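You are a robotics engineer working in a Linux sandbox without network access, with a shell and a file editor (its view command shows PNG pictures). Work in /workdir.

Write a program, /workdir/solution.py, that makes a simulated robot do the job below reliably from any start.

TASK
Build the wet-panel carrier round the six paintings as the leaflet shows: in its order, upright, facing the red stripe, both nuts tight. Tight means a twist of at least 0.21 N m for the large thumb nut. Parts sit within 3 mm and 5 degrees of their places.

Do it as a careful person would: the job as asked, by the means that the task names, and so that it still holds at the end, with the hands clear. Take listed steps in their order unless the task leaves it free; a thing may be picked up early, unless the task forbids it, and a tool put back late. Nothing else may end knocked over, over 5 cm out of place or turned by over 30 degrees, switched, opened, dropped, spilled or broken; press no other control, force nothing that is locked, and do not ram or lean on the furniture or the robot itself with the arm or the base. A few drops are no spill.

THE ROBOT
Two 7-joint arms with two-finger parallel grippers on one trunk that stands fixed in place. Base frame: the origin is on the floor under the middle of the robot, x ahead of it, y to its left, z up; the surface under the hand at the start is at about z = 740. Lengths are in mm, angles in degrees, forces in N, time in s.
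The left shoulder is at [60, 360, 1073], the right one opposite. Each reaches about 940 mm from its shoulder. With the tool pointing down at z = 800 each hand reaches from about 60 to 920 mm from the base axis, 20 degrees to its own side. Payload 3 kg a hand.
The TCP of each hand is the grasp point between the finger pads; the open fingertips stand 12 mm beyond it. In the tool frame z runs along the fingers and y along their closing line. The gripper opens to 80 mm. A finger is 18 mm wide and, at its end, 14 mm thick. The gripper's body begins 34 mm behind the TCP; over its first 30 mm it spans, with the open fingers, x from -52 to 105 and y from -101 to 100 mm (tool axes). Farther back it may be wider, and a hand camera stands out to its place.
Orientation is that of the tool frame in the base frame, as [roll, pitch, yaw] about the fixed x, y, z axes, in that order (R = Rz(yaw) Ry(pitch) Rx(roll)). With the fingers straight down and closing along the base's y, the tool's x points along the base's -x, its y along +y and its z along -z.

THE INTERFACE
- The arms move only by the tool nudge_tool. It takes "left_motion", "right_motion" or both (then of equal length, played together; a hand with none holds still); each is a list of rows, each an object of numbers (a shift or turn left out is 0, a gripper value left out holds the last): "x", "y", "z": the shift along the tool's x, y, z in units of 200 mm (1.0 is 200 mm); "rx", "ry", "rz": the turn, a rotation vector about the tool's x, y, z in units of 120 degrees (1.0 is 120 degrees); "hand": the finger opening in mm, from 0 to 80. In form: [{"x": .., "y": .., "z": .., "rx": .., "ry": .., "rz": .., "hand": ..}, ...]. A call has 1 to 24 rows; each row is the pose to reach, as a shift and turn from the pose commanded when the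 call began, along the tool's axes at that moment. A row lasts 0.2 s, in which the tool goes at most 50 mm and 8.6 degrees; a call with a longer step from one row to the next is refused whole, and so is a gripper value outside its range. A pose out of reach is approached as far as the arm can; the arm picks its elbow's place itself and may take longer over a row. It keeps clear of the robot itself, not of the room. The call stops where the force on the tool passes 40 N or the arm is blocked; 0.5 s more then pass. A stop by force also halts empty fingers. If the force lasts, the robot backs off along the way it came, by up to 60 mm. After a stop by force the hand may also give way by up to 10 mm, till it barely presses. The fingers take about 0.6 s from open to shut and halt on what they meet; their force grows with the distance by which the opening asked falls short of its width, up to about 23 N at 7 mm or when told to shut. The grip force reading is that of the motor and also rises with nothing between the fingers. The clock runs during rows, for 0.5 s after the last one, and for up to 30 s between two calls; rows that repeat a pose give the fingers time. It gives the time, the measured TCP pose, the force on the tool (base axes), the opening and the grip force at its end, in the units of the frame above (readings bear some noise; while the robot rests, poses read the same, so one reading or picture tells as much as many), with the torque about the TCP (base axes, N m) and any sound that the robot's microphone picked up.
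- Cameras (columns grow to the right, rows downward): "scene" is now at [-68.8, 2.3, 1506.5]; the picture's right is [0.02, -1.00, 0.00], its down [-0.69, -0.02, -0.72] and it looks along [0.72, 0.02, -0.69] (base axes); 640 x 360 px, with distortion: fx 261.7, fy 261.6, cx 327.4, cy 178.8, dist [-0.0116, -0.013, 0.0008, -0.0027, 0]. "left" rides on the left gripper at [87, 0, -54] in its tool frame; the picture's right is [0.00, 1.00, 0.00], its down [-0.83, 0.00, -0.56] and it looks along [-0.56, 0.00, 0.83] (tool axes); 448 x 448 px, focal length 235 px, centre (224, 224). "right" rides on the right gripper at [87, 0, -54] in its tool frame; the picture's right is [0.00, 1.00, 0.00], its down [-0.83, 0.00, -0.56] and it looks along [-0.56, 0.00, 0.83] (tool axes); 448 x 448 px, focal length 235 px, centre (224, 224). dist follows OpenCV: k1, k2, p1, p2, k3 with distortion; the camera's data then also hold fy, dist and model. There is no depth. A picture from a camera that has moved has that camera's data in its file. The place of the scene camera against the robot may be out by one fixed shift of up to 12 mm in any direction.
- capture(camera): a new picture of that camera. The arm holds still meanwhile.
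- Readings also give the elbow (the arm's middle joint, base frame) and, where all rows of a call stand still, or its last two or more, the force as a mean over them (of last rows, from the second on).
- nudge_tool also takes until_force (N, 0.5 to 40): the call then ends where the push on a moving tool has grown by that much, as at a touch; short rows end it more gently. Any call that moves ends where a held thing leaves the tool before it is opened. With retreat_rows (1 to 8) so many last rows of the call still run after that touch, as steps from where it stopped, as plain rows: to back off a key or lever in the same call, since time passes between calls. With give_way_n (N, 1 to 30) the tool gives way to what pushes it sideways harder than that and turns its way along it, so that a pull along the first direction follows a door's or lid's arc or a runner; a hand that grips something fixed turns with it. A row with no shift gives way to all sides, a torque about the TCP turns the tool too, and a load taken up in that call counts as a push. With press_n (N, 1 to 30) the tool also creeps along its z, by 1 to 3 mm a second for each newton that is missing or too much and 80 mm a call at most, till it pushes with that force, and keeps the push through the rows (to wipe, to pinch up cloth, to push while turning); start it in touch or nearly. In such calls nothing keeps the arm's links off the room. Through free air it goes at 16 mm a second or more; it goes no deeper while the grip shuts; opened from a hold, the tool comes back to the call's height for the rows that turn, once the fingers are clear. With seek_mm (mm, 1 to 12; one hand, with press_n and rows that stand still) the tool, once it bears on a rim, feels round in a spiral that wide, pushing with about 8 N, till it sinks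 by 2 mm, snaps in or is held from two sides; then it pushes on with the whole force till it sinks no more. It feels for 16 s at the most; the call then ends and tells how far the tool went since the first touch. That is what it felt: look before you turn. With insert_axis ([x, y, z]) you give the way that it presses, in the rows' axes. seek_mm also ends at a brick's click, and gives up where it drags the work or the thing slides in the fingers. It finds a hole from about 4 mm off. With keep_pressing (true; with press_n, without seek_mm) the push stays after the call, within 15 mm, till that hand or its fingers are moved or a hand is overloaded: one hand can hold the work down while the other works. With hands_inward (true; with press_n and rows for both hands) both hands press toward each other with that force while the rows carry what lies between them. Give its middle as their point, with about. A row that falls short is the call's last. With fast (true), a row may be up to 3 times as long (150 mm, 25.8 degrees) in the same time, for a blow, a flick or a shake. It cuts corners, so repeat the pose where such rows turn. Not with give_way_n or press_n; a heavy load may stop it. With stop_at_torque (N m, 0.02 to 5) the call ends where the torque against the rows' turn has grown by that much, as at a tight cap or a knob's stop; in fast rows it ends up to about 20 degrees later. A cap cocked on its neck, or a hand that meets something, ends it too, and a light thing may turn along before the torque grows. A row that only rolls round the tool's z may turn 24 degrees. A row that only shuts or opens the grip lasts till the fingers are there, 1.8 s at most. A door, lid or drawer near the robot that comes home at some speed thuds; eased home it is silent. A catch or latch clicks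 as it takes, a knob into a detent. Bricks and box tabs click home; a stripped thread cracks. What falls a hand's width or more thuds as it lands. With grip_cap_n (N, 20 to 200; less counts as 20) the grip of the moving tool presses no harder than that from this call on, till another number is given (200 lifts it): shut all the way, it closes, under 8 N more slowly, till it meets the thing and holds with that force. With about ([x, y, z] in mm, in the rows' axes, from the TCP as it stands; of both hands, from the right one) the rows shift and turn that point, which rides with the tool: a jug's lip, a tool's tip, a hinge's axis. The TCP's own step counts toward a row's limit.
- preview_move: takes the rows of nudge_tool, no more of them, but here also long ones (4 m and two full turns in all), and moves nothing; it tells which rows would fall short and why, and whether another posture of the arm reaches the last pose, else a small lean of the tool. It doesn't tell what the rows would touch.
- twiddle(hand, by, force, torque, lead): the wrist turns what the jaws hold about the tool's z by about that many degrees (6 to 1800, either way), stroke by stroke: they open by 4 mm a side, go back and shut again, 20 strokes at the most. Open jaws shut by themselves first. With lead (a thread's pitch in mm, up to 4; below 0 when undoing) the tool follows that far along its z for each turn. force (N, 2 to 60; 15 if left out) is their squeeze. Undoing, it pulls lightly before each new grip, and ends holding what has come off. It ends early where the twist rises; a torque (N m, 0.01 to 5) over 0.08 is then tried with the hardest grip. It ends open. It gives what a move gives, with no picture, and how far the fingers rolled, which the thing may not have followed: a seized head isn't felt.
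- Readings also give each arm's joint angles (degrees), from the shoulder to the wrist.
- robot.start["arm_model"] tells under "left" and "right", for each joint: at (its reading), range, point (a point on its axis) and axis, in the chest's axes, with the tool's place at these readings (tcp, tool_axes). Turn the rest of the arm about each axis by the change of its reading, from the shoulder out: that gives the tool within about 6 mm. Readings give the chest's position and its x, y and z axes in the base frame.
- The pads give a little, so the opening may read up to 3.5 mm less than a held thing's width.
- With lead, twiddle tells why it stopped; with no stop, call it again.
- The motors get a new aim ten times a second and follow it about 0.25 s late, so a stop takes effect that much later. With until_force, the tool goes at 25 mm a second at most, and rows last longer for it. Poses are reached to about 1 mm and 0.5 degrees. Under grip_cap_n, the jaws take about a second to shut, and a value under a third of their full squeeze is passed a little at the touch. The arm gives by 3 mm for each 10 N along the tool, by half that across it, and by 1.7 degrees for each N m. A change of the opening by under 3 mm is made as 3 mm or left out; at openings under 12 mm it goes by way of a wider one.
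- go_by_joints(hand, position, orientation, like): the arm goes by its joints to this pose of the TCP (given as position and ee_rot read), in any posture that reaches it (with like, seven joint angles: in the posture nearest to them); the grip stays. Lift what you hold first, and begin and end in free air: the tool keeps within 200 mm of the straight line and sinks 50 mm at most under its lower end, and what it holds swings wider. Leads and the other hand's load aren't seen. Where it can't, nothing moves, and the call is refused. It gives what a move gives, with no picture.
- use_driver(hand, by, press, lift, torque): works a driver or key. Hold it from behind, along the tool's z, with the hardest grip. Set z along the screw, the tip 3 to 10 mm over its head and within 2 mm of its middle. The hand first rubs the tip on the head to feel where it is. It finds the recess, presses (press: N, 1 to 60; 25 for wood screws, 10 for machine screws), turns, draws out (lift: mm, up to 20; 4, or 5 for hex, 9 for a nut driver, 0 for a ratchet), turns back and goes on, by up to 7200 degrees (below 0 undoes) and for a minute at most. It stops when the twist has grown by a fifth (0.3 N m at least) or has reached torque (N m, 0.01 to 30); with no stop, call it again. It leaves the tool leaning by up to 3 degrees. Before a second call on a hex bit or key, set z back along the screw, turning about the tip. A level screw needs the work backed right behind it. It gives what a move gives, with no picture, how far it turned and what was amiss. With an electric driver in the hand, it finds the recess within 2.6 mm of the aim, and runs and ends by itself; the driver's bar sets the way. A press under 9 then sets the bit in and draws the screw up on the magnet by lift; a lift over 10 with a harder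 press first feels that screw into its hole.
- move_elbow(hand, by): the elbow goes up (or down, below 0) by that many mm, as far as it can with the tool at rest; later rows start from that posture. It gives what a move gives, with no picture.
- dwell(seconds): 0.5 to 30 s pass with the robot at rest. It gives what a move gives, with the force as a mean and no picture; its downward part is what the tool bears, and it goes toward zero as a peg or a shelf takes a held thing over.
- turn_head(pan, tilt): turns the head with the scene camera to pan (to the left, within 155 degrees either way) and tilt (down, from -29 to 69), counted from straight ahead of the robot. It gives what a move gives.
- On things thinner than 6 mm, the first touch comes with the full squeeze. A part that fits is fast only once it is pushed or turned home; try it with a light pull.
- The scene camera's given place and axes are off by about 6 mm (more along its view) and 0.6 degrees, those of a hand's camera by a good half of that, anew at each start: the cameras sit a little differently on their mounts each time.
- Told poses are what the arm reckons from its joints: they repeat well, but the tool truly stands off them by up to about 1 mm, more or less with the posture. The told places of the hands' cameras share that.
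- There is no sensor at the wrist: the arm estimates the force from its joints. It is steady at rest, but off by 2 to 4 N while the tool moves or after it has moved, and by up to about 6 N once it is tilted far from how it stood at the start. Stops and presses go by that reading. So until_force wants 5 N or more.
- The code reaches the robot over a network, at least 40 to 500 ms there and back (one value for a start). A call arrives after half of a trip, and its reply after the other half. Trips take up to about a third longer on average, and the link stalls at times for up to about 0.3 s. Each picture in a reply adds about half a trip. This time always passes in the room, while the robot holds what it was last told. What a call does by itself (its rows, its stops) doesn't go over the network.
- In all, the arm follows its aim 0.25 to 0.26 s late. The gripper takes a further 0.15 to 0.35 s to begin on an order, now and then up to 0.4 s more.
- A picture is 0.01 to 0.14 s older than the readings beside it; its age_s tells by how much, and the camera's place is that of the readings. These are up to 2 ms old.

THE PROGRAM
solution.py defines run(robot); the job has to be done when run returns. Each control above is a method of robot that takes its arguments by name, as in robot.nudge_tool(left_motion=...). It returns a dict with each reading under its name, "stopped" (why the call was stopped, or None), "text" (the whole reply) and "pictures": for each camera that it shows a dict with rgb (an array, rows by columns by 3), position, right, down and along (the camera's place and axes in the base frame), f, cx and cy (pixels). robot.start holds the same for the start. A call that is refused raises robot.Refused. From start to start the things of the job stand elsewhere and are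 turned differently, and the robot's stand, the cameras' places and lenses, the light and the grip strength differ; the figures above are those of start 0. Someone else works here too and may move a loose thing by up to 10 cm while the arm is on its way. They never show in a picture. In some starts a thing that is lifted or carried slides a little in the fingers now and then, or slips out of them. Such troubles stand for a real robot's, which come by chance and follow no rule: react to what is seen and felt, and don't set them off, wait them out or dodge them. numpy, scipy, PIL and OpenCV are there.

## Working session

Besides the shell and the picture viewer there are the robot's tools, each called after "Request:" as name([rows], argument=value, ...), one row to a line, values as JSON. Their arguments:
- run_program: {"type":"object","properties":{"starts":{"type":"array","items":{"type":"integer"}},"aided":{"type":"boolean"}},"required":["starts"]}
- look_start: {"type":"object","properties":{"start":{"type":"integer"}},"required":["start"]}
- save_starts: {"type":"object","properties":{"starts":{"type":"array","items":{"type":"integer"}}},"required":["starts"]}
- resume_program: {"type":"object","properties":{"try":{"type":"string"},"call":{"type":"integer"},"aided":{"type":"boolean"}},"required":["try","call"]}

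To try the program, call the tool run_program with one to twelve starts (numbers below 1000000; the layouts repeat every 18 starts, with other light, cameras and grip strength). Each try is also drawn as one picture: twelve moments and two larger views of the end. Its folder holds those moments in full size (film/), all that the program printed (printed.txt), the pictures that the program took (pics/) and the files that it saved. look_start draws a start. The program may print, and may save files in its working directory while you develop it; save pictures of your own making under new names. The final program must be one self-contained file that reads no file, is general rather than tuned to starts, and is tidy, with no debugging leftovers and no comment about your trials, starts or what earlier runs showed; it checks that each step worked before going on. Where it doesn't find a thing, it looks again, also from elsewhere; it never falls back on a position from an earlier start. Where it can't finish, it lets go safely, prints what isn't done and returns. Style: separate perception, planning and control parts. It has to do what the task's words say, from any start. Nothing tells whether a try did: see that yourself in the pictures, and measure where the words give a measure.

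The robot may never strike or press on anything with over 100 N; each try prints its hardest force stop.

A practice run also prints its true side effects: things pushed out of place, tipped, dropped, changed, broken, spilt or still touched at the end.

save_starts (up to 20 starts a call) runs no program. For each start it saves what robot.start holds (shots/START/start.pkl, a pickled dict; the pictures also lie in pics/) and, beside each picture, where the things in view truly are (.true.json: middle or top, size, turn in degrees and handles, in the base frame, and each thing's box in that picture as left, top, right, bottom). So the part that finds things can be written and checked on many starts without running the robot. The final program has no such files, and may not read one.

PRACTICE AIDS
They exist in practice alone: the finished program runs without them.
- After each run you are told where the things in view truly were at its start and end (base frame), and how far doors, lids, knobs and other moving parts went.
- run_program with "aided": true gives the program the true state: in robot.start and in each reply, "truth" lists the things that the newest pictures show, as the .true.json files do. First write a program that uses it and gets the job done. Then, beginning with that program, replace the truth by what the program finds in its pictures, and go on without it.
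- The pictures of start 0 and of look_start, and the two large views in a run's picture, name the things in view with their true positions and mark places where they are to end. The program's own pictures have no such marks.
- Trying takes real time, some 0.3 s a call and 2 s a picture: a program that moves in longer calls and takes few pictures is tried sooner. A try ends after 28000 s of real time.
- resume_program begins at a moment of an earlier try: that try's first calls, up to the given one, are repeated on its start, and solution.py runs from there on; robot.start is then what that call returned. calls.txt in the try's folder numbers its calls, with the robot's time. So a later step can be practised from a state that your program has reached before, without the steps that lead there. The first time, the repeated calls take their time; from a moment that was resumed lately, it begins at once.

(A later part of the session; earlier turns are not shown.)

```bash
cd /workdir; cat src/g_bench.py; cat src/f_control.py
```

```text
# =====================================================================================
# Perception: keeping track while the hands work
# =====================================================================================

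# A way in which a held part may have slid: how far down, how far round that to search, and how much better it has to
# fit to be believed. A panel is seen edge-on, so that its slides are easily mistaken, and a wall's grooves repeat.
Slide = namedtuple("Slide", "sunk spans doubt", defaults=(0, (0,) * 6, 0.0))
STILL, SHIFTED, TURNING = Slide(), Slide(0, (12, 0, 0, 0, 0, 0), 0.03), (9, 0, 9, 0, 12, 0)
SINKING = [STILL, *(Slide(sunk, doubt=0.04) for sunk in range(3, 22, 3))]
SLIDES = {"nut": SINKING + [Slide(sunk, TURNING, 0.12) for sunk in (0, 10)],
          "wall": SINKING + [Slide(sunk, (4, *TURNING[1:]), 0.12) for sunk in (0, 10)],
          "guard": [STILL, Slide(0, TURNING, 0.35)],
          "painting": [STILL, *(Slide(sunk, doubt=0.15) for sunk in range(4, 29, 3)), *(Slide(sunk, TURNING, 0.25) for sunk in (0, 12))]}
SLIDES["bar"] = SLIDES["nut"] + [SHIFTED]
SLIDES["handle"] = SLIDES["bar"] + [Slide(0, (2, 0, 0, 20, 0, 0), 0.08)]
REGRIPPED = [STILL, Slide(0, (2, 0, 0, 0, 0, 0), 0.03), SHIFTED._replace(doubt=0.25)]


class Bench:
    """What is known of the things on the table, and the looks that keep it true."""

    # Poses of the left hand to look over the table from: x, y, z, yaw and lean. The right hand's mirror them.
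    TOURS = (((470, 480, 1080, 0, -15), (700, 540, 1080, -60, -15), (720, 270, 1080, -80, -15),
              (470, 140, 1080, -20, -15), (640, 140, 1080, 70, -15), (600, 230, 1110, -15, 15)),
             ((560, 600, 1060, -45, -10), (760, 420, 1060, -130, -15), (560, 300, 1060, 0, -25),
              (660, 150, 1060, -40, -12), (480, 200, 1060, -75, -15), (620, 330, 1060, 90, -15)))
    TILES = list(itertools.product((500, 820), range(-560, 561, 280)))
    # How far the six values of a pose may be off: for a part in its holder, in the fingers, and on the floor.
    PLAY = {"wall": (0.3, 0.5, 0, 0, 0, 0.3), "guard": (3, 0.4, 0, 1.5, 0, 0.4), "painting": (3, 0.4, 0, 1.5, 0, 0.4)}
    HELD = {"wall": (2, 0.4, 2, 0.7, 2, 0.6), "guard": (0.15, 0.3, 0.2, 0.5, 0.2, 0.5), "painting": (1.2, 0.2, 1, 0.5, 0.8, 0.5),
            "bar": (1, 0.3, 1, 0.5, 1, 0.3), "handle": (1, 0.3, 1, 0.5, 1, 0.3), "nut": (0.6, 0.2, 0.35, 0.1, 0.7, 0)}
    SEATED = {"wall": (0.4, 0.3, 0.1, 0.1, 0.3, 0.1), "bar": (0.7, 0.7, 0.1, 0, 0, 0.4), "handle": (0.7, 0.7, 0.1, 0, 0, 0.4)}

    def __init__(self, arms):
        self.arms, self.parts, self.area, self.front = arms, [], None, None
        self.doubted, self.lost, self.unchecked, self.alarms = set(), {}, set(), []

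    @property
    def floor(self):
        return floor_of(self.parts)

    def room(self, hand, *without):
        return Room(hand, [part for part in self.parts if part not in without], self.arms.tools, self.arms.gaps, self.front)

    def park(self, hand):
        if np.abs(self.arms.tools[hand] - PARK[hand]).max() > 3:
            self.arms.travel(self.room(hand), PARK[hand])

    def tour(self, poses):
        views = []
        for hand in HANDS:
            self.park(other(hand))
            for x, y, z, yaw, lean in poses:
                self.arms.travel(self.room(hand), tool_pose(x, y * SIDE[hand], z, yaw * SIDE[hand], lean), 80)
                views.append(self.arms.picture(hand))
        return views

    def survey(self):
        """Looks over the whole table, and once more from elsewhere if something isn't found."""
        views = []
        for poses in self.TOURS:
            views += self.tour(poses)
            if self.parts:
                missing = [part.name for part in self.catch_up(views)]
            else:
                parts, missing = first_scene(views)
                if not missing:
                    self.parts, (self.area, self.front) = parts, table_area(views, parts)
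            note("survey", missing, self)  #dbg
            if not missing:
                return
        raise Missing("can't make out the " + ", ".join(missing))

    def catch_up(self, views):
        """Fits the known things anew, and looks for those that have gone or fallen. Returns the ones not found."""
        self.unchecked.update(of_kind(self.lost, *SMALL))
        strays = [part for part in self.parts
                  if (part in self.lost if part.parent else part.kind in SLABS or tilt_of(part.pose) > ASKEW)]
        gone = follow_up(views, [part for part in self.parts if part not in strays])
        strays += [wall for wall in of_kind(self.parts, "wall") if wall.parent is self.floor and self.floor not in gone
                   and wall not in strays and support(views, self.parts, wall)[0] < 0.45]
        for part in strays + of_kind(gone, *SMALL):
            last = self.lost.get(part, part.world())
            spots = [last[:2, 3]] + sorted(map(np.array, self.TILES), key=lambda tile: np.linalg.norm(tile - last[:2, 3]))
            found = find_fallen(views, self.parts, part, last, spots, 230)
            note("fallen", part, found, views, self)  #dbg
            gone = [thing for thing in gone if thing is not part] + [part] * (not found)
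        self.lost = {part: pose for part, pose in self.lost.items() if part in gone}
        return gone

    def inspect(self, part):
        """Looks closely, and from several sides, at a part that has fallen and at the things round it."""
        self.unchecked.discard(part)
        target, views = middle_of(part), []
        hand = min(HANDS, key=lambda hand: np.linalg.norm(target - shoulder(hand)))
        self.park(other(hand))
        for heading in np.multiply((-90, 0, 90, 180), -SIDE[hand]):
            for pose in itertools.islice(viewpoints(self.room(hand), target, heading), 1):
                self.arms.travel(self.room(hand), pose, 80)
                views.append(self.arms.picture(hand))
        for base in bases_of(self.parts):
            if base is not part and np.linalg.norm(middle_of(base) - target) < 230:
                refind(views, self.parts, base)
        found = len(views) > 1 and find_fallen(views, self.parts, part, part.pose, [target[:2]], 140)
        note("fallen", part, found, views, self)  #dbg
        if not found:
            raise Missing(f"the {part.name} isn't where it was")

    def sight(self, hand, part, shift=6.0, turn=3.0):
        """Fits a part from just above it. Trouble if it isn't where it was; less will do once a survey has borne it out."""
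        views, base = [self.arms.picture(hand)], part.base
        before = base.pose, part.pose
        if part.kind in LONG:
            search_along(views, self.parts, part)
        else:
            search(views, self.parts, base, sliding(base, shift, turn), (1, 1, 1, 1, 1, 0.6))
        freedoms = {base: sliding(base)}
        if part is not base:
            search(views, self.parts, part, np.multiply(self.PLAY[part.kind], (2, 0, 0, 2.7, 0, 0)), (0.7, 1, 1, 0.4, 1, 1))
            freedoms[part] = self.PLAY[part.kind]
        refine(views, self.parts, freedoms)
        note("sight", part, before, views, self)  #dbg
        if support(views, self.parts, part)[0] < (0.35 if part in self.doubted else 0.53 if part is base else 0.6):
            base.pose, part.pose = before
            self.doubted.add(part)
            self.lost[part] = part.world()
            raise Missing(f"the {part.name} isn't where it was")
        self.doubted.discard(part)
        return views

    def check_along(self, hand, part):
        """Trouble if a long part between the fingers has been moved along its length, which they can't feel."""
        pose, views = part.pose, [self.arms.picture(hand)]
        search_along(views, self.parts, part)
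        shift, part.pose = np.linalg.norm((part.pose - pose)[:2, 3]), pose
        note("along", part, shift)  #dbg
        if shift > 7 and self.alarm(views[0], part) <= 2:
            raise Trouble(f"the {part.name} has been moved")

    def check_loose(self, views):
        """Trouble if a small part that the views should show well has gone."""
        for part in loose(self.parts):
            pose = part.pose
            if support(views, self.parts, part)[1] > 10:
                search(views, self.parts, part, sliding(part, 5, 2), (1, 1, 1, 1, 1, 1))
                share, part.pose = support(views, self.parts, part)[0], pose
                note("loose", part, share)  #dbg
                if share < 0.2 and self.alarm(views[0], part) == 1:
                    raise Missing(f"the {part.name} has been moved")

    def alarm(self, view, part):
        """Counts how often a part has seemed gone from this place, seen from here. Each time it was found there after all."""
        self.alarms.append(np.r_[part.pose[:3, 3], view.eye[:3, 3]])
        return np.sum(np.linalg.norm(self.alarms - self.alarms[-1], axis=1) < 10)

    def fit_held(self, hand, part, gripped, slides=None):
        """Fits a part in the fingers, where it was gripped or has slid to since. Returns the views."""
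        views, answers = [self.arms.picture(hand)], []
        down, usual = -self.arms.tools[hand][2, :3], support(views, self.parts, part)[1]
        for sunk, spans, doubt in slides or SLIDES[part.kind]:
            part.pose = frame(*sunk * down) @ gripped
            for _ in range(2 * any(spans)):
                search(views, self.parts, part, spans, (1.5 if spans[2] else 0.4, 1, 1.5, 1, 0.8, 1))
            start = part.pose
            refine(views, self.parts, {part: self.HELD[part.kind]}, tolerances=(2.5, 1.5, 1.0))
            share, amount = support(views, self.parts, part)
            answers.append((share * amount / max(amount, 0.8 * usual, 1) - doubt, start, part.pose))
        share, part.pose, _ = max(answers, key=lambda answer: answer[0])
        note("held", part, gripped, answers, self)  #dbg
        if share < 0.2:
            raise Trouble(f"the {part.name} doesn't show in the fingers")
        return views

    def fit_over(self, views, part, base):
        """Fits a held part together with the thing that it is to go on, so that the camera's errors cancel."""
        freedoms = {part: self.HELD[part.kind], base: sliding(base, 1.5, 0.7), views[0]: VIEW_SLACK}
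        freedoms.update({thing: self.SEATED[thing.kind] for thing in of_kind(self.parts, *self.SEATED) if thing.parent is base})
        before = part.pose, base.pose  #dbg
        refine(views, self.parts, freedoms, tolerances=(2.5, 1.5, 1.0, 0.7))
        note("over", part, base, before, views, self)  #dbg

    def fit_touch(self, hand, part, drop):
        """Takes in that a held part hangs lower than it seemed. A picture's error lies mostly along its line of sight."""
        sight = part.pose[:3, 3] - CAMERA_MOUNT[:3, 3]
        part.pose = frame(*sight * drop / -(self.arms.tools[hand][2, :3] @ sight)) @ part.pose

    def check_floor(self, views, shift=5.0, turn=2.0):
        """Finds the floor in a hand's views, which tell its turn less well than its place. Trouble if it isn't near where it was."""
        floor, pose, answers = self.floor, self.floor.pose, []
        for span, slack, doubt in ((0, 0.2, 0), (turn, 1, 0.05)):
            floor.pose = pose
            search(views, self.parts, floor, sliding(floor, shift, span), (0.8, 0.8, 1, 1, 1, 0.4))
            refine(views, self.parts, {floor: sliding(floor, 2, slack)})
            answers.append((support(views, self.parts, *moving_parts(self.parts, [floor]))[0] - doubt, floor.pose))
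        share, floor.pose = max(answers, key=lambda answer: answer[0])
        note("floor", floor, pose, share)  #dbg
        if share < 0.35:
            floor.pose = pose
            raise Missing("the floor isn't where it was")

    def seat_miss(self, hand, part, seat):
        """How far above its seat a part stands that has been let go, in mm at its higher end; infinite if not there."""
        views = [self.arms.picture(hand)]
        self.check_floor(views, 2.5, 1.0)
        answers = []
        for height in (0, 10, 30):
            part.pose = raised(seat, height)
            if height:
                search(views, self.parts, part, (1.2, 0, 10, 0, 4, 0), (0.6, 1, 1, 1, 1, 1))
            refine(views, self.parts, {part: (0.5, 0.4, 1.5, 0.3, 0.8, 0.3 * (part.kind != "nut"))}, tolerances=(1.5, 1.0))
            answers.append((support(views, self.parts, part)[0] - 0.1 * (height > 0), part.pose))
        share, pose = max(answers, key=lambda answer: answer[0])
        note("seat", part, seat, answers)  #dbg
        part.pose = seat
        ends = apply(pose, box_corners(np.array(part.shape.bounds) * [1, 1, 0]))
        return ends[:, 2].max() - seat[2, 3] if share > 0.3 else np.inf

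    def fit_nut(self, hand, nut):
        """Finds the floor again, which turning drags a little, and how high a nut stands on its rod."""
        views = [self.arms.picture(hand)]
        self.check_floor(views)
        search(views, self.parts, nut, (0, 0, 4, 0, 0, 0), (1, 1, 0.4, 1, 1, 1))
        refine(views, self.parts, {nut: (0, 0, 2, 0, 0, 0), self.floor: sliding(self.floor, 1, 0.5)})
        note("nutfit", nut, views, self)  #dbg

    def mouth(self, seat):
        """A panel's pose with its lower edge in the mouths of its grooves, as the two walls really stand."""
        walls = [wall for wall in of_kind(self.parts, "wall") if wall.parent is self.floor]
        ends = [apply(wall.pose, (8 - GROOVE_DEPTH, seat[1, 3] * np.sign(wall.pose[0, 0]), WALL_HEIGHT)) for wall in walls]
        line = (ends[1] - ends[0]) * np.sign((ends[1] - ends[0])[0] * seat[0, 0])
        return self.floor.pose @ frame(*np.mean(ends, 0), np.degrees(np.arctan2(line[1], line[0])))


# =====================================================================================
# Control
# =====================================================================================

class Trouble(Exception):
    """A step didn't go as planned."""


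class Missing(Trouble):
    """A thing isn't where it was last seen."""


class Arms:
    """Moves the two hands and keeps their latest readings."""

    ROWS = 22

    def __init__(self, robot):
        self.robot = robot
        chest = np.eye(4)
        chest[:3, :3], chest[:3, 3] = np.transpose(robot.start["chest axes"]), robot.start["chest position"]
        self.linkages = {hand: Linkage(robot.start["arm_model"][hand], chest) for hand in HANDS}
        self.aims = {}
        self._read(robot.start)
        self.cameras = {hand: Camera(hand, told_mount(self.tools[hand], robot.start["pictures"][hand])) for hand in HANDS}

    def _read(self, reply):
        self.reply, self.stopped = reply, bool(reply.get("stopped"))
        self.tools = {hand: frame(*reply[hand + "_position"], *reply[hand + "_ee_rot"][::-1]) for hand in HANDS}
        self.gaps = {hand: reply[hand + "_finger_gap"] for hand in HANDS}
        self.angles = {hand: np.array(reply[hand + "_joint angles"], float) for hand in HANDS}
        for hand, tool in self.tools.items():
            miss = to_twist(inverse(self.aims.get(hand, tool)) @ tool)
            if hand not in self.aims or np.linalg.norm(miss[:3]) > 3 or np.linalg.norm(miss[3:]) > 1:
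                self.aims[hand] = tool

    def _nudge(self, hand, poses, gap=None, **options):
        rows = []
        for pose in poses:
            values = to_twist(inverse(self.aims[hand]) @ pose) / [200, 200, 200, 120, 120, 120]
            rows.append(dict(zip(("x", "y", "z", "rx", "ry", "rz"), map(float, values))))
            if gap is not None:
                rows[-1]["hand"] = float(gap)
        reply = self.robot.nudge_tool(**{hand + "_motion": rows}, **options)
        start, self.aims[hand] = self.aims[hand], poses[-1]
        self._read(reply)
        if self.stopped or "press_n" in options:
            self.aims[hand] = self.tools[hand]
        if self.stopped and "until_force" in options:
            line = poses[-1][:3, 3] - start[:3, 3]
            share = (self.tools[hand][:3, 3] - start[:3, 3]) @ line / max(line @ line, 1e-6)
            self.aims[hand] = blend(hand, start, poses[-1], np.clip(share, 0, 1))

    def follow(self, hand, poses, step=45.0, turn=7.5, gap=None, **options):
        """Takes the tool through the poses. False if a stop ended the move."""
        rows = way(hand, [self.aims[hand]] + list(poses), step, turn)
        while rows:
            batch, rows = rows[:self.ROWS], rows[self.ROWS:]
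            self._nudge(hand, batch, gap, **options)
            if self.stopped:
                return False
            if rows and self.aims[hand] is not batch[-1]:
                if np.linalg.norm(to_twist(inverse(self.aims[hand]) @ batch[-1]) * [1, 1, 1, 3, 3, 3]) > 20:
                    raise Trouble(f"the {hand} hand fell short")
                rows[:1] = way(hand, [self.aims[hand], rows[0]], step, turn)
        return True

    def move(self, hand, *poses, **options):
        """A move through free air, which has to arrive."""
        if not self.follow(hand, poses, **options):
            raise Trouble(f"the {hand} hand was stopped on its way")
        if np.linalg.norm(self.tools[hand][:3, 3] - poses[-1][:3, 3]) > 6:
            raise Trouble(f"the {hand} hand fell short")

    def swing(self, hand, pose, posture):
        """A move by the joints. False if the robot refuses it.

        Where it would bulge far out the robot takes a way of its own, so a wide swing is made in two halves.
        """
        halfway = (self.angles[hand] + posture) / 2
        middle = self.linkages[hand].forward(halfway)[0]
        if np.linalg.norm((middle - (self.tools[hand] + pose) / 2)[:3, 3]) > 160:
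            return self.swing(hand, middle, halfway) and self.swing(hand, pose, posture)
        angles = Rotation.from_matrix(pose[:3, :3]).as_euler("xyz", degrees=True)
        try:
            reply = self.robot.go_by_joints(hand=hand, position=pose[:3, 3].tolist(), orientation=angles.tolist(),
                                            like=posture.tolist())
        except self.robot.Refused:
            return False
        self.aims[hand] = pose
        self._read(reply)
        if self.stopped:
            raise Trouble(f"the {hand} hand was stopped on its way")
        return True

    def travel(self, room, goal, gap=None):
        """Takes a hand to a pose anywhere in its reach."""
        hand = room.hand
        if room.spare(goal, gap) < 0:
            raise Trouble(f"there is no room for the {hand} hand")
        if np.abs(to_twist(inverse(self.aims[hand]) @ goal) / [8, 8, 8, 1, 1, 1]).max() < 12:
            if room.clear(way(hand, [self.aims[hand], goal], 15.0, 10.0), min(room.spare(goal) - 2, 15)):
                return self.move(hand, goal, gap=gap)
        for first, last, posture in room.routes(self.aims[hand], goal, self.linkages[hand], self.angles[hand]):
            if np.abs(first - self.aims[hand]).max() > 2:
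                self.move(hand, first)
            if posture is None:
                self.move(hand, last)
            if posture is None or self.swing(hand, last, posture):
                return self.move(hand, goal, gap=gap)
        raise Trouble(f"the {hand} hand has no clear way")

    def feel(self, hand, pose, force=6.0, step=4.0):
        """Moves gently toward a pose. True if the tool met something first."""
        return not self.follow(hand, [pose], step=step, turn=2.0, until_force=force)

    def settle(self, hand, pose, point=(0, 0, 0), tolerance=0.25, tries=8):
        """Brings a point of the tool over its goal. The joints land in small steps, so the aim is varied till one fits."""
        aim = pose
        for attempt in range(tries):
            self.move(hand, raised(aim, 1.2 * (attempt % 2)), step=15.0, turn=3.0)
            miss = (apply(self.tools[hand], point) - apply(pose, point)) * [1, 1, 0]
            if np.linalg.norm(miss) < tolerance:
                break
            aim = frame(*(-0.6 * miss)) @ aim
        self.aims[hand] = self.tools[hand]

    def press_down(self, hand, depth, force=8.0, step=1.5):
        """Lowers the tool by a depth, and follows where a chamfer leads it aside. Returns the depth left to go."""
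        bottom = self.tools[hand][2, 3] - depth
        for _ in range(5):
            before = self.tools[hand][2, 3]
            if not self.feel(hand, raised(self.aims[hand], bottom - self.aims[hand][2, 3]), force, step):
                break
            if before - self.tools[hand][2, 3] < 0.7:
                break
            aside = (self.tools[hand][:3, 3] - self.aims[hand][:3, 3]) * [1, 1, 0]
            self.follow(hand, [frame(*aside) @ self.aims[hand]])
        return self.tools[hand][2, 3] - bottom

    def seek(self, hand):
        """Feels round for a hole while pressing lightly."""
        self._nudge(hand, [self.aims[hand]] * 3, press_n=6.0, seek_mm=4.0)

    def twiddle(self, hand, angle):
        """Screws what lies between the fingers down by an angle. True if the twist rose first."""
        self._read(self.robot.twiddle(hand=hand, by=angle, force=10.0, lead=1.0))
        self.aims[hand] = self.tools[hand]
        return self.stopped

    def grip(self, hand, gap):
        """Sets the opening. A stop by force halts the fingers too, so they are then told once more."""
        self._nudge(hand, [self.aims[hand]], gap)
        if self.stopped:
            self._nudge(hand, [self.aims[hand]], gap)

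    def rest(self, seconds=0.5):
        self._read(self.robot.dwell(seconds=seconds))

    def picture(self, name):
        self.rest()
        picture = self.robot.capture(camera=name)["pictures"][name]
        return View(self.cameras[name], picture, self.tools, self.gaps)
```

```bash
cd /workdir; cat src/b_vision.py; sed -n 1,200p src/a_model.py
```

```text
# =====================================================================================
# Perception: fitting poses to edges
# =====================================================================================

MOUNT_SLACK = (3.5, 3, 4, 0.35, 0.35, 0.35)


class Camera(Posed):
    """A camera's told place on its hand, and what has been learnt about how it really sits, as a pose in the tool frame."""

    def __init__(self, name, mount=CAMERA_MOUNT):
        self.name, self.mount, self.pose, self.slack = name, mount, np.eye(4), MOUNT_SLACK


class View(Posed):
    """One picture, with the state of both hands at its time."""

    def __init__(self, camera, picture, tools, gaps):
        self.camera, self.tools, self.gaps = camera, dict(tools), dict(gaps)
        self.focal = np.array([picture["f"], picture.get("fy", picture["f"])], float)
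        self.centre = np.array([picture["cx"], picture["cy"]], float) - 0.5
        rgb = np.asarray(picture["rgb"])
        if "dist" in picture:
            matrix = np.array([[self.focal[0], 0, self.centre[0]], [0, self.focal[1], self.centre[1]], [0, 0, 1]])
            rgb = cv2.undistort(rgb, matrix, np.asarray(picture["dist"], float))
        self.rgb = rgb.astype(np.float32)
        self.size = np.array(rgb.shape[1::-1])
        self.tool = self.tools[camera.name] = camera_pose(picture) @ inverse(camera.mount)
        self.pose = np.eye(4)
        self._mask_fingers()

    @property
    def eye(self):
        """The camera's pose: as told, with the mount's correction and this picture's own."""
        return self.tool @ self.camera.pose @ self.camera.mount @ self.pose

    def project(self, points, eye=None):
        local = apply(inverse(self.eye if eye is None else eye), points)
        depth = np.maximum(local[..., 2], 1.0)
        return local[..., :2] / depth[..., None] * self.focal + self.centre, depth

    def shows(self, pixels, margin=3):
        inside = ((pixels >= margin) & (pixels < self.size - 1 - margin)).all(-1)
        index = np.where(inside[..., None], np.round(pixels), 0).astype(int)
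        return inside & self.free[index[..., 1], index[..., 0]]

    def sample(self, pixels, image=None):
        flat = np.asarray(pixels, np.float32).reshape(len(pixels), -1, 2)
        values = cv2.remap(self.rgb if image is None else image, flat[..., 0], flat[..., 1], cv2.INTER_LINEAR,
                           borderMode=cv2.BORDER_REPLICATE)
        return values.reshape(pixels.shape[:-1] + values.shape[2:])

    def _mask_fingers(self):
        mask = np.zeros(self.rgb.shape[:2], np.uint8)
        for box in finger_boxes(self.gaps[self.camera.name]):
            pixels, _ = self.project(box_corners(box), self.camera.pose @ self.camera.mount)
            cv2.fillConvexPoly(mask, cv2.convexHull(np.round(pixels).astype(np.int32)), 1)
        mask[-40:] = 1
        self.free = cv2.dilate(mask, np.ones((7, 7), np.uint8)) == 0


def camera_pose(picture):
    pose = np.eye(4)
    pose[:3, :3] = Rotation.from_matrix(np.column_stack([picture[k] for k in ("right", "down", "along")])).as_matrix()
    pose[:3, 3] = picture["position"]
    return pose


def told_mount(tool, picture):
    """Where a picture puts its camera on the tool. About a millimetre off the usual place is the readings' own error."""
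    offset = (inverse(tool @ CAMERA_MOUNT) @ camera_pose(picture))[:3, 3]
    return CAMERA_MOUNT @ frame(*offset * (np.abs(offset) > 1.2))


def box_corners(box):
    return np.array(list(itertools.product(*box.T)))


def hidden(points, view, parts):
    """Which of the points lie behind a part or behind the other hand."""
    solids = [(part.world(view.tools), part.shape.boxes) for part in parts]
    solids += [(view.tools[hand], np.concatenate([finger_boxes(view.gaps[hand]), PALM_BOXES]))
               for hand in HANDS if hand != view.camera.name]
    blocked = np.zeros(len(points), bool)
    for pose, boxes in solids:
        back = inverse(pose)
        start = apply(back, points)
        ray = apply(back, view.eye[:3, 3]) - start
        ray[np.abs(ray) < 1e-6] = 1e-6
        hull = np.array([[boxes[:, 0].min(0), boxes[:, 1].max(0)]])
        near = np.flatnonzero(crosses(start, ray, hull) & ~blocked)
        blocked[near] = crosses(start[near], ray[near], boxes + [[0.15], [-0.15]])
    return blocked


def crosses(start, ray, boxes):
    ends = (boxes[None] - start[:, None, None]) / ray[:, None, None]
    enter, leave = ends.min(2).max(2), ends.max(2).min(2)
    return ((enter < leave) & (leave > 0) & (enter < 1)).any(1)


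class Edges:
    """The pieces of edge that a view should show, and the contrast found across each of them."""

    STEP = 0.5

    def __init__(self, view, parts, scene, reach):
        self.view, self.parts = view, parts
        eye = view.eye[:3, 3]
        columns = []
        for index, part in enumerate(parts):
            pose, pieces = part.world(view.tools), part.shape.pieces
            middle, along = apply(pose, pieces[:, :3]), pieces[:, 3:6] @ pose[:3, :3].T
            middle += pieces[:, 10:] * unit(np.cross(along, eye - middle) + 1e-9)
            columns.append(np.c_[middle, along * pieces[:, 6:7], pieces[:, 7:10] @ pose[:3, :3].T,
                                 apply(inverse(pose), middle), np.full(len(pieces), index)])
        table = np.vstack(columns)
        pixel, depth = view.project(table[:, :3])
        span = view.project(table[:, :3] + table[:, 3:6] / 2)[0] - view.project(table[:, :3] - table[:, 3:6] / 2)[0]
        length = np.linalg.norm(span, axis=1)
        keep = np.flatnonzero((depth > 25) & (length > 1.5) & view.shows(pixel - span * 0.4) & view.shows(pixel + span * 0.4))
        for shift in (-0.3, 0.3):
            keep = keep[~hidden(table[keep, :3] + shift * table[keep, 3:6], view, scene)]
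        table, self.pixel, span, length = table[keep], pixel[keep], span[keep], length[keep]
        self.local, self.owner = table[:, 9:12], table[:, 12].astype(int)
        self.normal = span[:, ::-1] * [1, -1] / length[:, None]
        self.offsets = np.arange(-reach, reach + 0.1, self.STEP)
        self.weight = np.minimum(length / 8, 1.0)
        self.contrast = np.zeros((len(keep), len(self.offsets)))
        if len(keep):
            self.weight *= np.where(self._crowded(), 0.15, 1.0)
            darker = ((view.project(table[:, :3] + table[:, 6:9])[0] - self.pixel) * self.normal).sum(1)
            self.contrast = self._contrast(span, np.sign(np.round(darker, 2)))

    def _crowded(self):
        """Pieces that run so close beside another that the two blur into one."""
        first, second = cKDTree(self.pixel).query_pairs(9.0, output_type="ndarray").T
        across = np.abs(((self.pixel[first] - self.pixel[second]) * self.normal[first]).sum(1))
        close = (np.abs((self.normal[first] * self.normal[second]).sum(1)) > 0.95) & (across < 2.6) & (across > 0.15)
        crowded = np.zeros(len(self.pixel), bool)
        crowded[first[close]] = crowded[second[close]] = True
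        return crowded

    def _contrast(self, span, darker):
        offsets = np.arange(self.offsets[0] - 2.5, self.offsets[-1] + 2.6, self.STEP)
        grid = (self.pixel[:, None, None] + offsets[None, :, None, None] * self.normal[:, None, None]
                + np.linspace(-0.38, 0.38, 7)[None, None, :, None] * span[:, None, None])
        profile = self.view.sample(grid).mean(2)
        slope = gaussian_filter1d(profile, 0.6 / self.STEP, axis=1, order=1)[:, 5:-5] / self.STEP
        light, warm, green = np.moveaxis(slope @ OPPONENT, -1, 0)
        contrast = np.sqrt(light ** 2 + warm ** 2 + green ** 2)
        contrast *= np.where(light * darker[:, None] > 0, 0.2, 1.0)
        return contrast * np.sqrt(150 / (profile.mean((1, 2))[:, None] + 25))

    def misfit(self):
        """Where the pieces are now expected, as offsets from where they were looked for, and in the room."""
        points = np.zeros_like(self.local)
        for index, part in enumerate(self.parts):
            mine = self.owner == index
            points[mine] = apply(part.world(self.view.tools), self.local[mine])
        return ((self.view.project(points)[0] - self.pixel) * self.normal).sum(1), points

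    def jacobian(self, points, item):
        """Change of those offsets with a twist of a part, a camera's mount or a view."""
        view, eye = self.view, self.view.eye
        local = apply(inverse(eye), points)
        scaled = self.normal * view.focal / local[:, 2:]
        gradient = np.c_[scaled, -(scaled * local[:, :2]).sum(1) / local[:, 2]] @ eye[:3, :3].T
        if isinstance(item, Part):
            pose = view.tools[item.parent] @ pads(item.pose) if item.held else item.world(view.tools)
            gradient *= np.array([part.rides_on(item) for part in self.parts])[self.owner][:, None]
        else:
            pose = eye if item is view else view.tool @ view.camera.pose
            gradient *= -float(item is view or item is view.camera)
        return np.c_[gradient @ pose[:3, :3], np.radians(np.cross(points - pose[:3, 3], gradient)) @ pose[:3, :3]]

    def nearest(self, expected, tolerance):
        """Offset and sureness of the edge in the picture that best answers each piece."""
        contrast = self.contrast
        peak = (contrast[:, 1:-1] >= contrast[:, :-2]) & (contrast[:, 1:-1] > contrast[:, 2:])
        closeness = np.exp(-0.5 * ((self.offsets[1:-1] - expected[:, None]) / tolerance) ** 2)
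        best = np.argmax(peak * np.sqrt(contrast[:, 1:-1]) * sureness(contrast[:, 1:-1]) * closeness, axis=1) + 1
        rows = np.arange(len(best))
        before, at, after = (contrast[rows, best + k] for k in (-1, 0, 1))
        fine = np.clip(0.5 * (after - before) / np.maximum(2 * at - before - after, 1e-6), -0.5, 0.5)
        return self.offsets[best] + fine * self.STEP, sureness(at) * peak[rows, best - 1]


OPPONENT = np.array([[0.33, 0.8, 0.6], [0.34, 0.0, -1.2], [0.33, -0.8, 0.6]], np.float32)


def sureness(contrast):
    return contrast ** 2 / (contrast ** 2 + 25.0)


def moving_parts(scene, items):
    return [part for part in scene if any(part.rides_on(item) for item in items)]


def search(views, scene, part, spans, steps):
    """Moves the part to the best pose on a grid of twists in its own frame."""
    axes = [np.arange(-round(span / step), round(span / step) + 1) * step if span else [0.0]
            for span, step in zip(spans, steps)]
    twists = np.array(list(itertools.product(*axes)), np.float32)
    total = np.zeros(len(twists))
    for view in views:
        probe = Edges(view, moving_parts(scene, [part]), scene, 1)
        if not len(probe.pixel):
            continue
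        rates = np.abs(probe.jacobian(probe.misfit()[1], part))
        edges = Edges(view, probe.parts, scene, int(np.clip(np.percentile(rates @ spans, 90) + 2, 4, 45)))
        rates = edges.jacobian(edges.misfit()[1], part).astype(np.float32) / edges.STEP
        blur = max(np.median(np.abs(rates) @ (np.array(steps) * (np.array(spans) > 0))) * 0.25, 0.7)
        answer = gaussian_filter1d(sureness(edges.contrast / 1.5), blur, axis=1)
        answer = (answer - answer.mean(1, keepdims=True)) * edges.weight[:, None]
        answer[:, [0, -1]] = 0
        last = answer.shape[1] - 1
        for piece, rate in zip(answer, rates):
            total += piece[np.clip(twists @ rate + (last / 2 + 0.5), 0, last).astype(int)]
    part.shift(twists[np.argmax(total - 1e-6 * np.abs(twists).sum(1))].astype(float))


def refine(views, scene, freedoms, tolerances=(2.0, 1.0, 0.7)):
    """Fits poses to the edges. freedoms gives, for each part, camera or view, how far its six values may be off."""
    items = list(freedoms)
    parts = moving_parts(scene, [item for item in items if isinstance(item, Part)])
    starts = [item.pose for item in items]
    spread = np.concatenate([freedoms[item] for item in items]).astype(float)
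    loose = spread > 0
    prior = 1 / spread[loose] ** 2
    for tolerance in tolerances:
        all_edges = [Edges(view, parts, scene, int(2.5 * tolerance + 2)) for view in views]
        for _ in range(3):
            matrix = np.diag(prior)
            vector = -prior * np.concatenate([item.shift_since(start) for start, item in zip(starts, items)])[loose]
            for edges in all_edges:
                if not len(edges.pixel):
                    continue
                expected, points = edges.misfit()
                found, sure = edges.nearest(expected, tolerance * 1.5)
                error = found - expected
                weight = edges.weight * sure / (1 + (error / (0.7 * tolerance)) ** 2) ** 2 / 0.5 ** 2
                rates = np.hstack([edges.jacobian(points, item) for item in items])[:, loose]
                matrix += rates.T @ (rates * weight[:, None])
                vector += rates.T @ (weight * error)
            step = np.zeros(len(spread))
            step[loose] = np.linalg.solve(matrix, vector)
            for item, twist in zip(items, step.reshape(-1, 6)):
                item.shift(twist)


def support(views, scene, *parts):
    """The share of the parts' edges that the views bear out, and how many pieces of edge they should show."""
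    agreed = expected = 0.0
    for view in views:
        edges = Edges(view, parts, scene, 3)
        if len(edges.pixel):
            found, sure = edges.nearest(np.zeros(len(edges.pixel)), 1.0)
            agreed += (edges.weight * np.minimum(1.4 * sure, 1) * np.exp(-0.5 * (found / 0.8) ** 2)).sum()
            expected += edges.weight.sum()
    return agreed / max(expected, 1.0), expected


def evidence(views, scene, *parts):
    """How many more of the parts' pieces of edge the views bear out than belie."""
    share, amount = support(views, scene, *parts)
    return (2 * share - 1) * amount


def search_along(views, scene, part):
    """Fits a long part that may also have been moved along its length."""
    start, answers = part.pose, []
    for shift in range(-108, 109, 12):
        part.pose = start @ frame(x=shift)
        search(views, scene, part, (7, 5, 0, 0, 0, 3), (0.7, 1, 1, 1, 1, 0.6))
        refine(views, scene, {part: (2, 2, 0.7, 0, 0.3, 2)}, tolerances=(2.5, 1.5, 1.0))
        answers.append((evidence(views, scene, part) - 4 * (shift != 0), part.shift_since(start)))
    part.pose = start @ from_twist(max(answers, key=lambda answer: answer[0])[1] * (1, 1, 0, 0, 0, 1))
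"""Builds the wet-panel carrier round its six paintings, as the leaflet shows.

Parts of the program:
  models      the shapes of the parts and of the hand
  perception  finds the parts in pictures and fits their poses to the edges seen
  planning    reach, clearance and the choice of grips and of the place to work at
  control     arm and gripper moves
  the job     the leaflet's steps, each one checked before the next begins

Lengths are in mm and angles in degrees, unless a name or a comment says otherwise.
"""
import copy
import heapq
import itertools
from collections import Counter, namedtuple

import cv2
import numpy as np
from scipy.ndimage import gaussian_filter1d
from scipy.optimize import linear_sum_assignment
from scipy.spatial import cKDTree
from scipy.spatial.transform import Rotation

# =====================================================================================
# Models
# =====================================================================================

X, Y, Z = np.eye(3)
HANDS = ("left", "right")
TABLE = 740.0


def unit(v):
    return v / np.linalg.norm(v, axis=-1, keepdims=True)


def wrap(angle, period=360.0):
    return (angle + period / 2) % period - period / 2


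def frame(x=0.0, y=0.0, z=0.0, yaw=0.0, pitch=0.0, roll=0.0):
    angles = np.radians([yaw, pitch, roll])
    (cy, cp, cr), (sy, sp, sr) = np.cos(angles).tolist(), np.sin(angles).tolist()
    return np.array([[cy * cp, cy * sp * sr - sy * cr, cy * sp * cr + sy * sr, x],
                     [sy * cp, sy * sp * sr + cy * cr, sy * sp * cr - cy * sr, y],
                     [-sp, cp * sr, cp * cr, z], [0, 0, 0, 1]])


def from_twist(twist):
    """Pose from a shift and a rotation vector (degrees)."""
    pose = np.eye(4)
    pose[:3, :3] = Rotation.from_rotvec(twist[3:], degrees=True).as_matrix()
    pose[:3, 3] = twist[:3]
    return pose


def to_twist(pose):
    return np.r_[pose[:3, 3], Rotation.from_matrix(pose[:3, :3]).as_rotvec(degrees=True)]


def inverse(pose):
    back = np.eye(4)
    back[:3, :3] = pose[:3, :3].T
    back[:3, 3] = -pose[:3, :3].T @ pose[:3, 3]
    return back


def apply(pose, points):
    return np.asarray(points, float) @ pose[:3, :3].T + pose[:3, 3]


def yaw_of(pose):
    return np.degrees(np.arctan2(pose[1, 0], pose[0, 0]))


def tilt_of(pose):
    """Angle between a part's own upward axis and the vertical."""
    return np.degrees(np.arccos(np.clip(pose[2, 2], -1, 1)))


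def upright(pose):
    return frame(*pose[:3, 3], yaw_of(pose))


def raised(pose, height):
    return frame(z=height) @ pose


class Shape:
    """A part as solid boxes, which hide things, and short pieces of edge, which show in pictures.

    A piece has a middle, a direction, a length, the way to its darker side if that is
    known, and a radius if it is the axis of a round bar, of which the outline shows.
    """

    PIECE = 11.0

    def __init__(self):
        self.boxes = np.zeros((0, 2, 3))
        self.pieces = np.zeros((0, 11))
        self.outer = None

    def solid(self, low, high):
        self.boxes = np.concatenate([self.boxes, [np.sort([low, high], axis=0)]])
        return self

    def edge(self, start, end, dark=(0, 0, 0), radius=0.0):
        start, end = np.array(start, float), np.array(end, float)
        length = np.linalg.norm(end - start)
        count = int(np.ceil(length / self.PIECE))
        rows = [np.r_[start + (end - start) * (i + 0.5) / count, (end - start) / length, length / count, dark, radius]
                for i in range(count)]
        self.pieces = np.vstack([self.pieces, rows])
        return self

    def outline(self, corners, dark_inside=False):
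        corners = np.array(corners, float)
        for start, end in zip(corners, np.roll(corners, -1, axis=0)):
            self.edge(start, end, unit(corners.mean(0) - (start + end) / 2) * dark_inside)
        return self

    def rectangle(self, x0, x1, y0, y1, z, dark_inside=False):
        return self.outline([(x0, y0, z), (x1, y0, z), (x1, y1, z), (x0, y1, z)], dark_inside)

    def circle(self, x, y, z, radius, count, dark_inside=False):
        angles = np.arange(count) * 2 * np.pi / count
        reach = radius * (1 + 1 / np.cos(np.pi / count)) / 2
        return self.outline([(x + reach * np.cos(a), y + reach * np.sin(a), z) for a in angles], dark_inside)

    def block(self, x0, x1, y0, y1, z0, z1):
        self.solid((x0, y0, z0), (x1, y1, z1))
        self.rectangle(x0, x1, y0, y1, z0).rectangle(x0, x1, y0, y1, z1)
        for x, y in itertools.product((x0, x1), (y0, y1)):
            self.edge((x, y, z0), (x, y, z1))
        return self

    def round_bar(self, start, end, radius):
        return self.edge(start, end, radius=radius).edge(start, end, radius=-radius)

    def within(self, *boxes):
        """Sets the boxes that a hand has to keep clear of, where they differ from the solid ones."""
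        self.outer = np.array(boxes, float)
        return self

    @property
    def hull(self):
        return self.boxes if self.outer is None else self.outer

    @property
    def bounds(self):
        return self.boxes[:, 0].min(0), self.boxes[:, 1].max(0)


# Each part has its origin in the middle of the face that it stands on. The floor's stripe and the
# painted side of a panel look along -y, the grooves of a wall along +x.
FLOOR_TOP = 15.0
ROD_X, ROD_TOP = 101.0, 153.0
WALL_X = 77.6
WALL_HEIGHT, TENON = 108.0, 9.0
GROOVE_Y = 63.0 - 18.0 * np.arange(8)
GROOVE_WIDTH, GROOVE_MOUTH, GROOVE_DEPTH = 4.9, 6.2, 6.0
PAINTING_HEIGHT, GUARD_HEIGHT = 100.0, 36.0
BAR_HEIGHT, BAR_PAD, PLATE_HEIGHT, HANDLE_HEIGHT, NUT_HEIGHT = 12.0, 4.0, 5.0, 55.0, 14.0
GRIP_RADIUS, GRIP_HEIGHT, NUT_COLLAR = 6.2, 46.5, 4.0
BAR_SEAT, HANDLE_SEAT, NUT_SEAT, THREAD_START = 119.0, 131.0, 136.0, 143.0
STAND_HEIGHT = 16.0
SLOT_Y, SLOT_FLOOR = (-80.0, -40.0, 20.0, 80.0), 5.0


def floor_shape():
    shape = Shape().block(-116, 116, -83, 83, 0, FLOOR_TOP)
    for side in (-1, 1):
        shape.rectangle(side * WALL_X - 4.35, side * WALL_X + 4.35, -50.3, 50.3, FLOOR_TOP, dark_inside=True)
        shape.solid((side * ROD_X - 2.1, -2.1, FLOOR_TOP), (side * ROD_X + 2.1, 2.1, ROD_TOP))
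        shape.round_bar((side * ROD_X, 0, FLOOR_TOP), (side * ROD_X, 0, ROD_TOP - 2), 3.0)
    shape.edge((-60, -74, FLOOR_TOP), (60, -74, FLOOR_TOP), dark=-Y)
    return shape.within(shape.boxes[0], *[((x - 5, -5, 0), (x + 5, 5, ROD_TOP)) for x in (-ROD_X, ROD_X)])


def wall_shape():
    root = 8 - GROOVE_DEPTH
    shape = Shape().solid((-8, -76, 0), (root, 76, WALL_HEIGHT)).block(-4, 4, -50, 50, -TENON, 0)
    limits = np.r_[-76, np.sort(np.r_[GROOVE_Y - GROOVE_WIDTH / 2, GROOVE_Y + GROOVE_WIDTH / 2]), 76]
    for z in (0, WALL_HEIGHT):
        shape.edge((-8, -76, z), (-8, 76, z)).edge((-8, -76, z), (8, -76, z)).edge((-8, 76, z), (8, 76, z))
    for y in (-76, 76):
        shape.edge((-8, y, 0), (-8, y, WALL_HEIGHT))
    for y0, y1 in limits.reshape(-1, 2):
        shape.solid((root, y0, 0), (8, y1, WALL_HEIGHT))
        shape.edge((8, y0, 0), (8, y1, 0)).edge((8, y0, WALL_HEIGHT), (8, y1, WALL_HEIGHT))
        for y, outward in ((y0, -Y), (y1, Y)):
            shape.edge((8, y, 0), (8, y, WALL_HEIGHT))
            if abs(y) < 76:
                lip = y - outward[1] * (GROOVE_MOUTH - GROOVE_WIDTH) / 2
                shape.edge((root, lip, WALL_HEIGHT), (8, lip, WALL_HEIGHT), dark=outward)
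    for y in GROOVE_Y:
        shape.edge((root, y - GROOVE_WIDTH / 2, WALL_HEIGHT), (root, y + GROOVE_WIDTH / 2, WALL_HEIGHT), dark=X)
    return shape.within(((-8, -76, 0), (8, 76, WALL_HEIGHT)), ((-4, -50, -TENON), (4, 50, 0)))
```

```bash
cd /workdir; cat dev/e73.py; cat dev/cont.py; cat dev/y.py; cat dev/n.sh; cat dev/hs.py; cat dev/t115.py; dev/n.sh 73 227 "over\|lowered\|floor\|Trouble" | head -80
```

```text
def test(robot):
    job = resumed(robot, '/workdir/runs/064_start196/c586.pkl')
    nut = loose(job.parts)[0]; job.bench.lost[nut] = raised(nut.world(), 100)
    job.run(); print(job.undone())
# continue the job from a dumped state: STATE is set by the file that follows
def resumed(robot, path, area=None):
    job = Job(robot); job.bench.parts = load(job.arms, path); job.prepared = True
    import os
    f = os.path.dirname(path) + '/area.pkl'
    job.bench.area = pickle.load(open(f, 'rb')) if os.path.exists(f) else np.array(area, float)
    f = os.path.dirname(path) + '/front.pkl'
    job.bench.front = pickle.load(open(f, 'rb')) if os.path.exists(f) else job.bench.area[0][0] - 17
    for rack in of_kind(job.parts, 'rack'): job.homes[rack] = rack.pose
    return job
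def run(robot): run_test(robot)
# ---- notes for the whole job
job_run = run
HELDS = []
def true_of(part, tools=None, n=1):
    T = [t for s in SHOTS[-n:] for t in s[2].get('truth') or []]
    if not T: return ''
    W = part.world(tools); lo, hi = part.shape.bounds; c = apply(W, (lo + hi) / 2)
    word = {'nut': 'nut', 'rack': 'slotted', 'stand': 'mortised'}.get(part.kind, part.kind)
    C = [t for t in T if word in t['name']]
    if not C: return 'T none'
    t = min(C, key=lambda t: np.linalg.norm(np.array(t['centre']) - c))
    return 'T d%s yaw %.1f tilt %s' % (np.round(np.array(t['centre']) - c, 1), wrap(t['yaw'] - yaw_of(W), 180), t['tilt'])
def note(tag, *a):
    r = lambda x, n=2: np.round(x, n)
    if tag == 'survey':
        log('N survey', a[0], ' '.join('%s %s' % (d[0], r(max([x[0] for x in d[1]], default=0))) if d[0] not in ('colours', 'details', 'follow', 'site', 'fallen', 'twins') else str([r(x) if not isinstance(x, str) else x for x in d[1:]]) if d[0] in ('details', 'follow') else '' for d in DEBUG)); DEBUG.clear()
        log('N   ', [(p.name, *r([*p.pose[:2, 3], yaw_of(p.pose)], 0).astype(int).tolist()) for p in a[1].parts if p.parent is None], [to_twist(c.pose) for c in a[1].arms.cameras.values()])
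    elif tag == 'sight':
        p, before, V, b = a; log('N sight', p.name, 'base', r(p.base.shift_since(before[0])[[0, 1, 5]], 1), 'own', r(p.shift_since(before[1]), 1) if p is not p.base else '', r(support(V, b.parts, p)), true_of(p))
    elif tag == 'loose':
        if a[1] < .45: log('N loose', a[0].name, r(a[1]))
    elif tag == 'held':
        p, g, ans, b = a; k = int(np.argmax([x[0] for x in ans])); keep = p.pose; p.pose = ans[k][2]
        HELDS.append((len(SHOTS) - 1, p.kind, g, [(q.kind, q.pose, b.parts.index(q.parent) if isinstance(q.parent, Part) else q.parent, q.name) for q in b.parts], {n: c.pose for n, c in b.arms.cameras.items()})); pickle.dump(HELDS, open('helds.pkl', 'wb'))
        log('N held' if k or ans[0][0] < .5 else 'N hold', p.name, 'k', k, r([ans[0][0], ans[k][0]]), r(to_twist(p.pose @ inverse(g))[[0, 2, 4]], 1), true_of(p, b.arms.tools)); p.pose = keep
    elif tag == 'over':
        p, base, before, V, b = a; log('N over', p.name, r(p.shift_since(before[0]), 1), r(support(V, b.parts, p)[0]), 'base', r(base.shift_since(before[1])[[0, 1, 5]], 1), true_of(p, b.arms.tools))
    elif tag == 'floor':
        f, pose, sh = a; d = f.shift_since(pose)[[0, 1, 5]]
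        if sh < .55 or np.abs(d).max() > 1.5: log('N floor', r(d, 1), r(sh), true_of(f))
    elif tag == 'seat':
        log('N seat', a[0].name, [(float(r(s)), r(to_twist(inverse(a[1]) @ P)[[2, 4]], 1).tolist()) for s, P in a[2]])
    elif tag == 'confirm':
        log('N confirm', a[0].name, r(a[1], 1), true_of(a[0]))
    elif tag == 'plan':
        log('N plan', None if a[0] is None else [(c.part.name, r([*(c.goal - c.part.pose)[:2, 3], wrap(yaw_of(c.goal) - yaw_of(c.part.pose))], 0).astype(int).tolist()) for c in a[0]]); DEBUG.clear()
    elif tag == 'choice':
        c, j = a; log('N == choice', c.part.name, c.hand, r(c.cost, 1), c.grip and (c.grip.end, c.grip.cost), 'call', j.arms.robot.n); dump(j.arms, j.parts, 'c%d' % j.arms.robot.n); pickle.dump(j.bench.area, open('area.pkl', 'wb')); pickle.dump(j.bench.front, open('front.pkl', 'wb'))
    elif tag == 'fallen':
        p, found, V, b = a; G = [d[1] for d in DEBUG if d[0] == 'fallen'][-1:] or [[]]; tw = [r(d[1]) for d in DEBUG if d[0] == 'twins'][-1:]; DEBUG[:] = [d for d in DEBUG if d[0] not in ('fallen', 'twins')]
        log('N fallen', p.name, found, 'views', len(V), p.parent and p.parent.kind, r(middle_of(p), 0), 'tilt %.0f' % tilt_of(p.world()), [(round(g.gain), float(r(g.share))) for g in G[0][:2]], tw, true_of(p, n=len(V)))
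    elif tag == 'rescue':
        p, plan, j = a; dump(j.arms, j.parts, 'c%d' % j.arms.robot.n); pickle.dump(j.bench.front, open('front.pkl', 'wb'))
        log('N == rescue', 'call', j.arms.robot.n, type(plan).__name__, plan and (plan.part.name if isinstance(plan, Chore) else (plan.hand, desc(plan.spot)) if isinstance(plan, Carry) else (plan.hand, len(plan.poses), r(apply(plan.poses[-1] @ inverse(plan.poses[0]), middle_of(p)), 0), r(yaw_of(plan.poses[-1] @ inverse(plan.poses[0])), 0))))
    elif tag == 'level':
        log('N level', a[0].name, r(a[1], 1))
    elif tag == 'nutfit':
        n, V, b = a; log('N nutfit', r(n.pose[2, 3], 1), r(support(V, b.parts, n)), true_of(n))
    elif tag == 'stroke':
        log('N stroke', a[0], a[1][2])
    elif tag == 'trouble':
        import traceback; log('N !!!! trouble', a[0], [f.name for f in traceback.extract_tb(a[0].__traceback__)][1:])
    else: log('N', tag, *[x.name if isinstance(x, Part) else r(x, 1) if isinstance(x, (float, np.ndarray)) else x for x in a])
def run(robot):
    try: job_run(Spy(robot))
    finally: save_shots()
#!/bin/bash
# notes of run $1 (start $2), optional grep pattern $3
f=$(ls -d /workdir/runs/$(printf %03d $1)_start$2* | tail -1)
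grep '^N' $f/log.txt | sed -e 's/^N //' -e 's/  */ /g' -e 's/np.float64//g' -e 's/\[ /[/g' -e 's/ \]/]/g' | grep -E "${3:-.}"
from h import *
def helds(run, start):
    run=sorted(glob.glob(f'/workdir/runs/{run:03d}_start{start}*'))[-1]
    H=pickle.load(open(run+'/helds.pkl','rb')); V,cams=load_shots(run)
    def state(j):
        i,kind,g,ps,cp=H[j]
        sc=[Part(k,p,par,n) for k,p,par,n in ps]
        for p in sc:
            if isinstance(p.parent,int): p.parent=sc[p.parent]
        for k,p in cp.items(): cams[k].pose=newcal(p,run)
        return V[i],sc,g
    return H,state
from h import *
import time
for i in map(int,sys.argv[1:]):
    sc=scene(i); area=pickle.load(open(f'../tmp/area{i}.pkl','rb')); t=time.time(); DEBUG.clear()
    ch=preparation(sc,area); fl=floor_of(sc); t1=time.time()-t; msg=[]
    for c in ch: c.part.pose=c.goal
    while True:
        left,places=next(open_steps(sc),([],[]))
        if not left: break
        c=next_choice(sc,left,places)
        if c.hand is None: msg.append('FAIL '+c.part.name); break
        if c.part.kind=='nut':
            T=c.seat@c.grip.pose; msg.append('%s c%.1f g%d a%d'%(c.hand[0],c.cost,c.grip.cost,abs(wrap(yaw_of(T)-(0 if T[0,3]<0 else 180)))))
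        c.part.parent,c.part.pose=fl,c.seat
    print(i,'t%.0f'%t1,''.join(c.part.name[0] for c in ch),np.round([*fl.pose[:2,3],yaw_of(fl.pose)]).astype(int),msg,flush=True)
```

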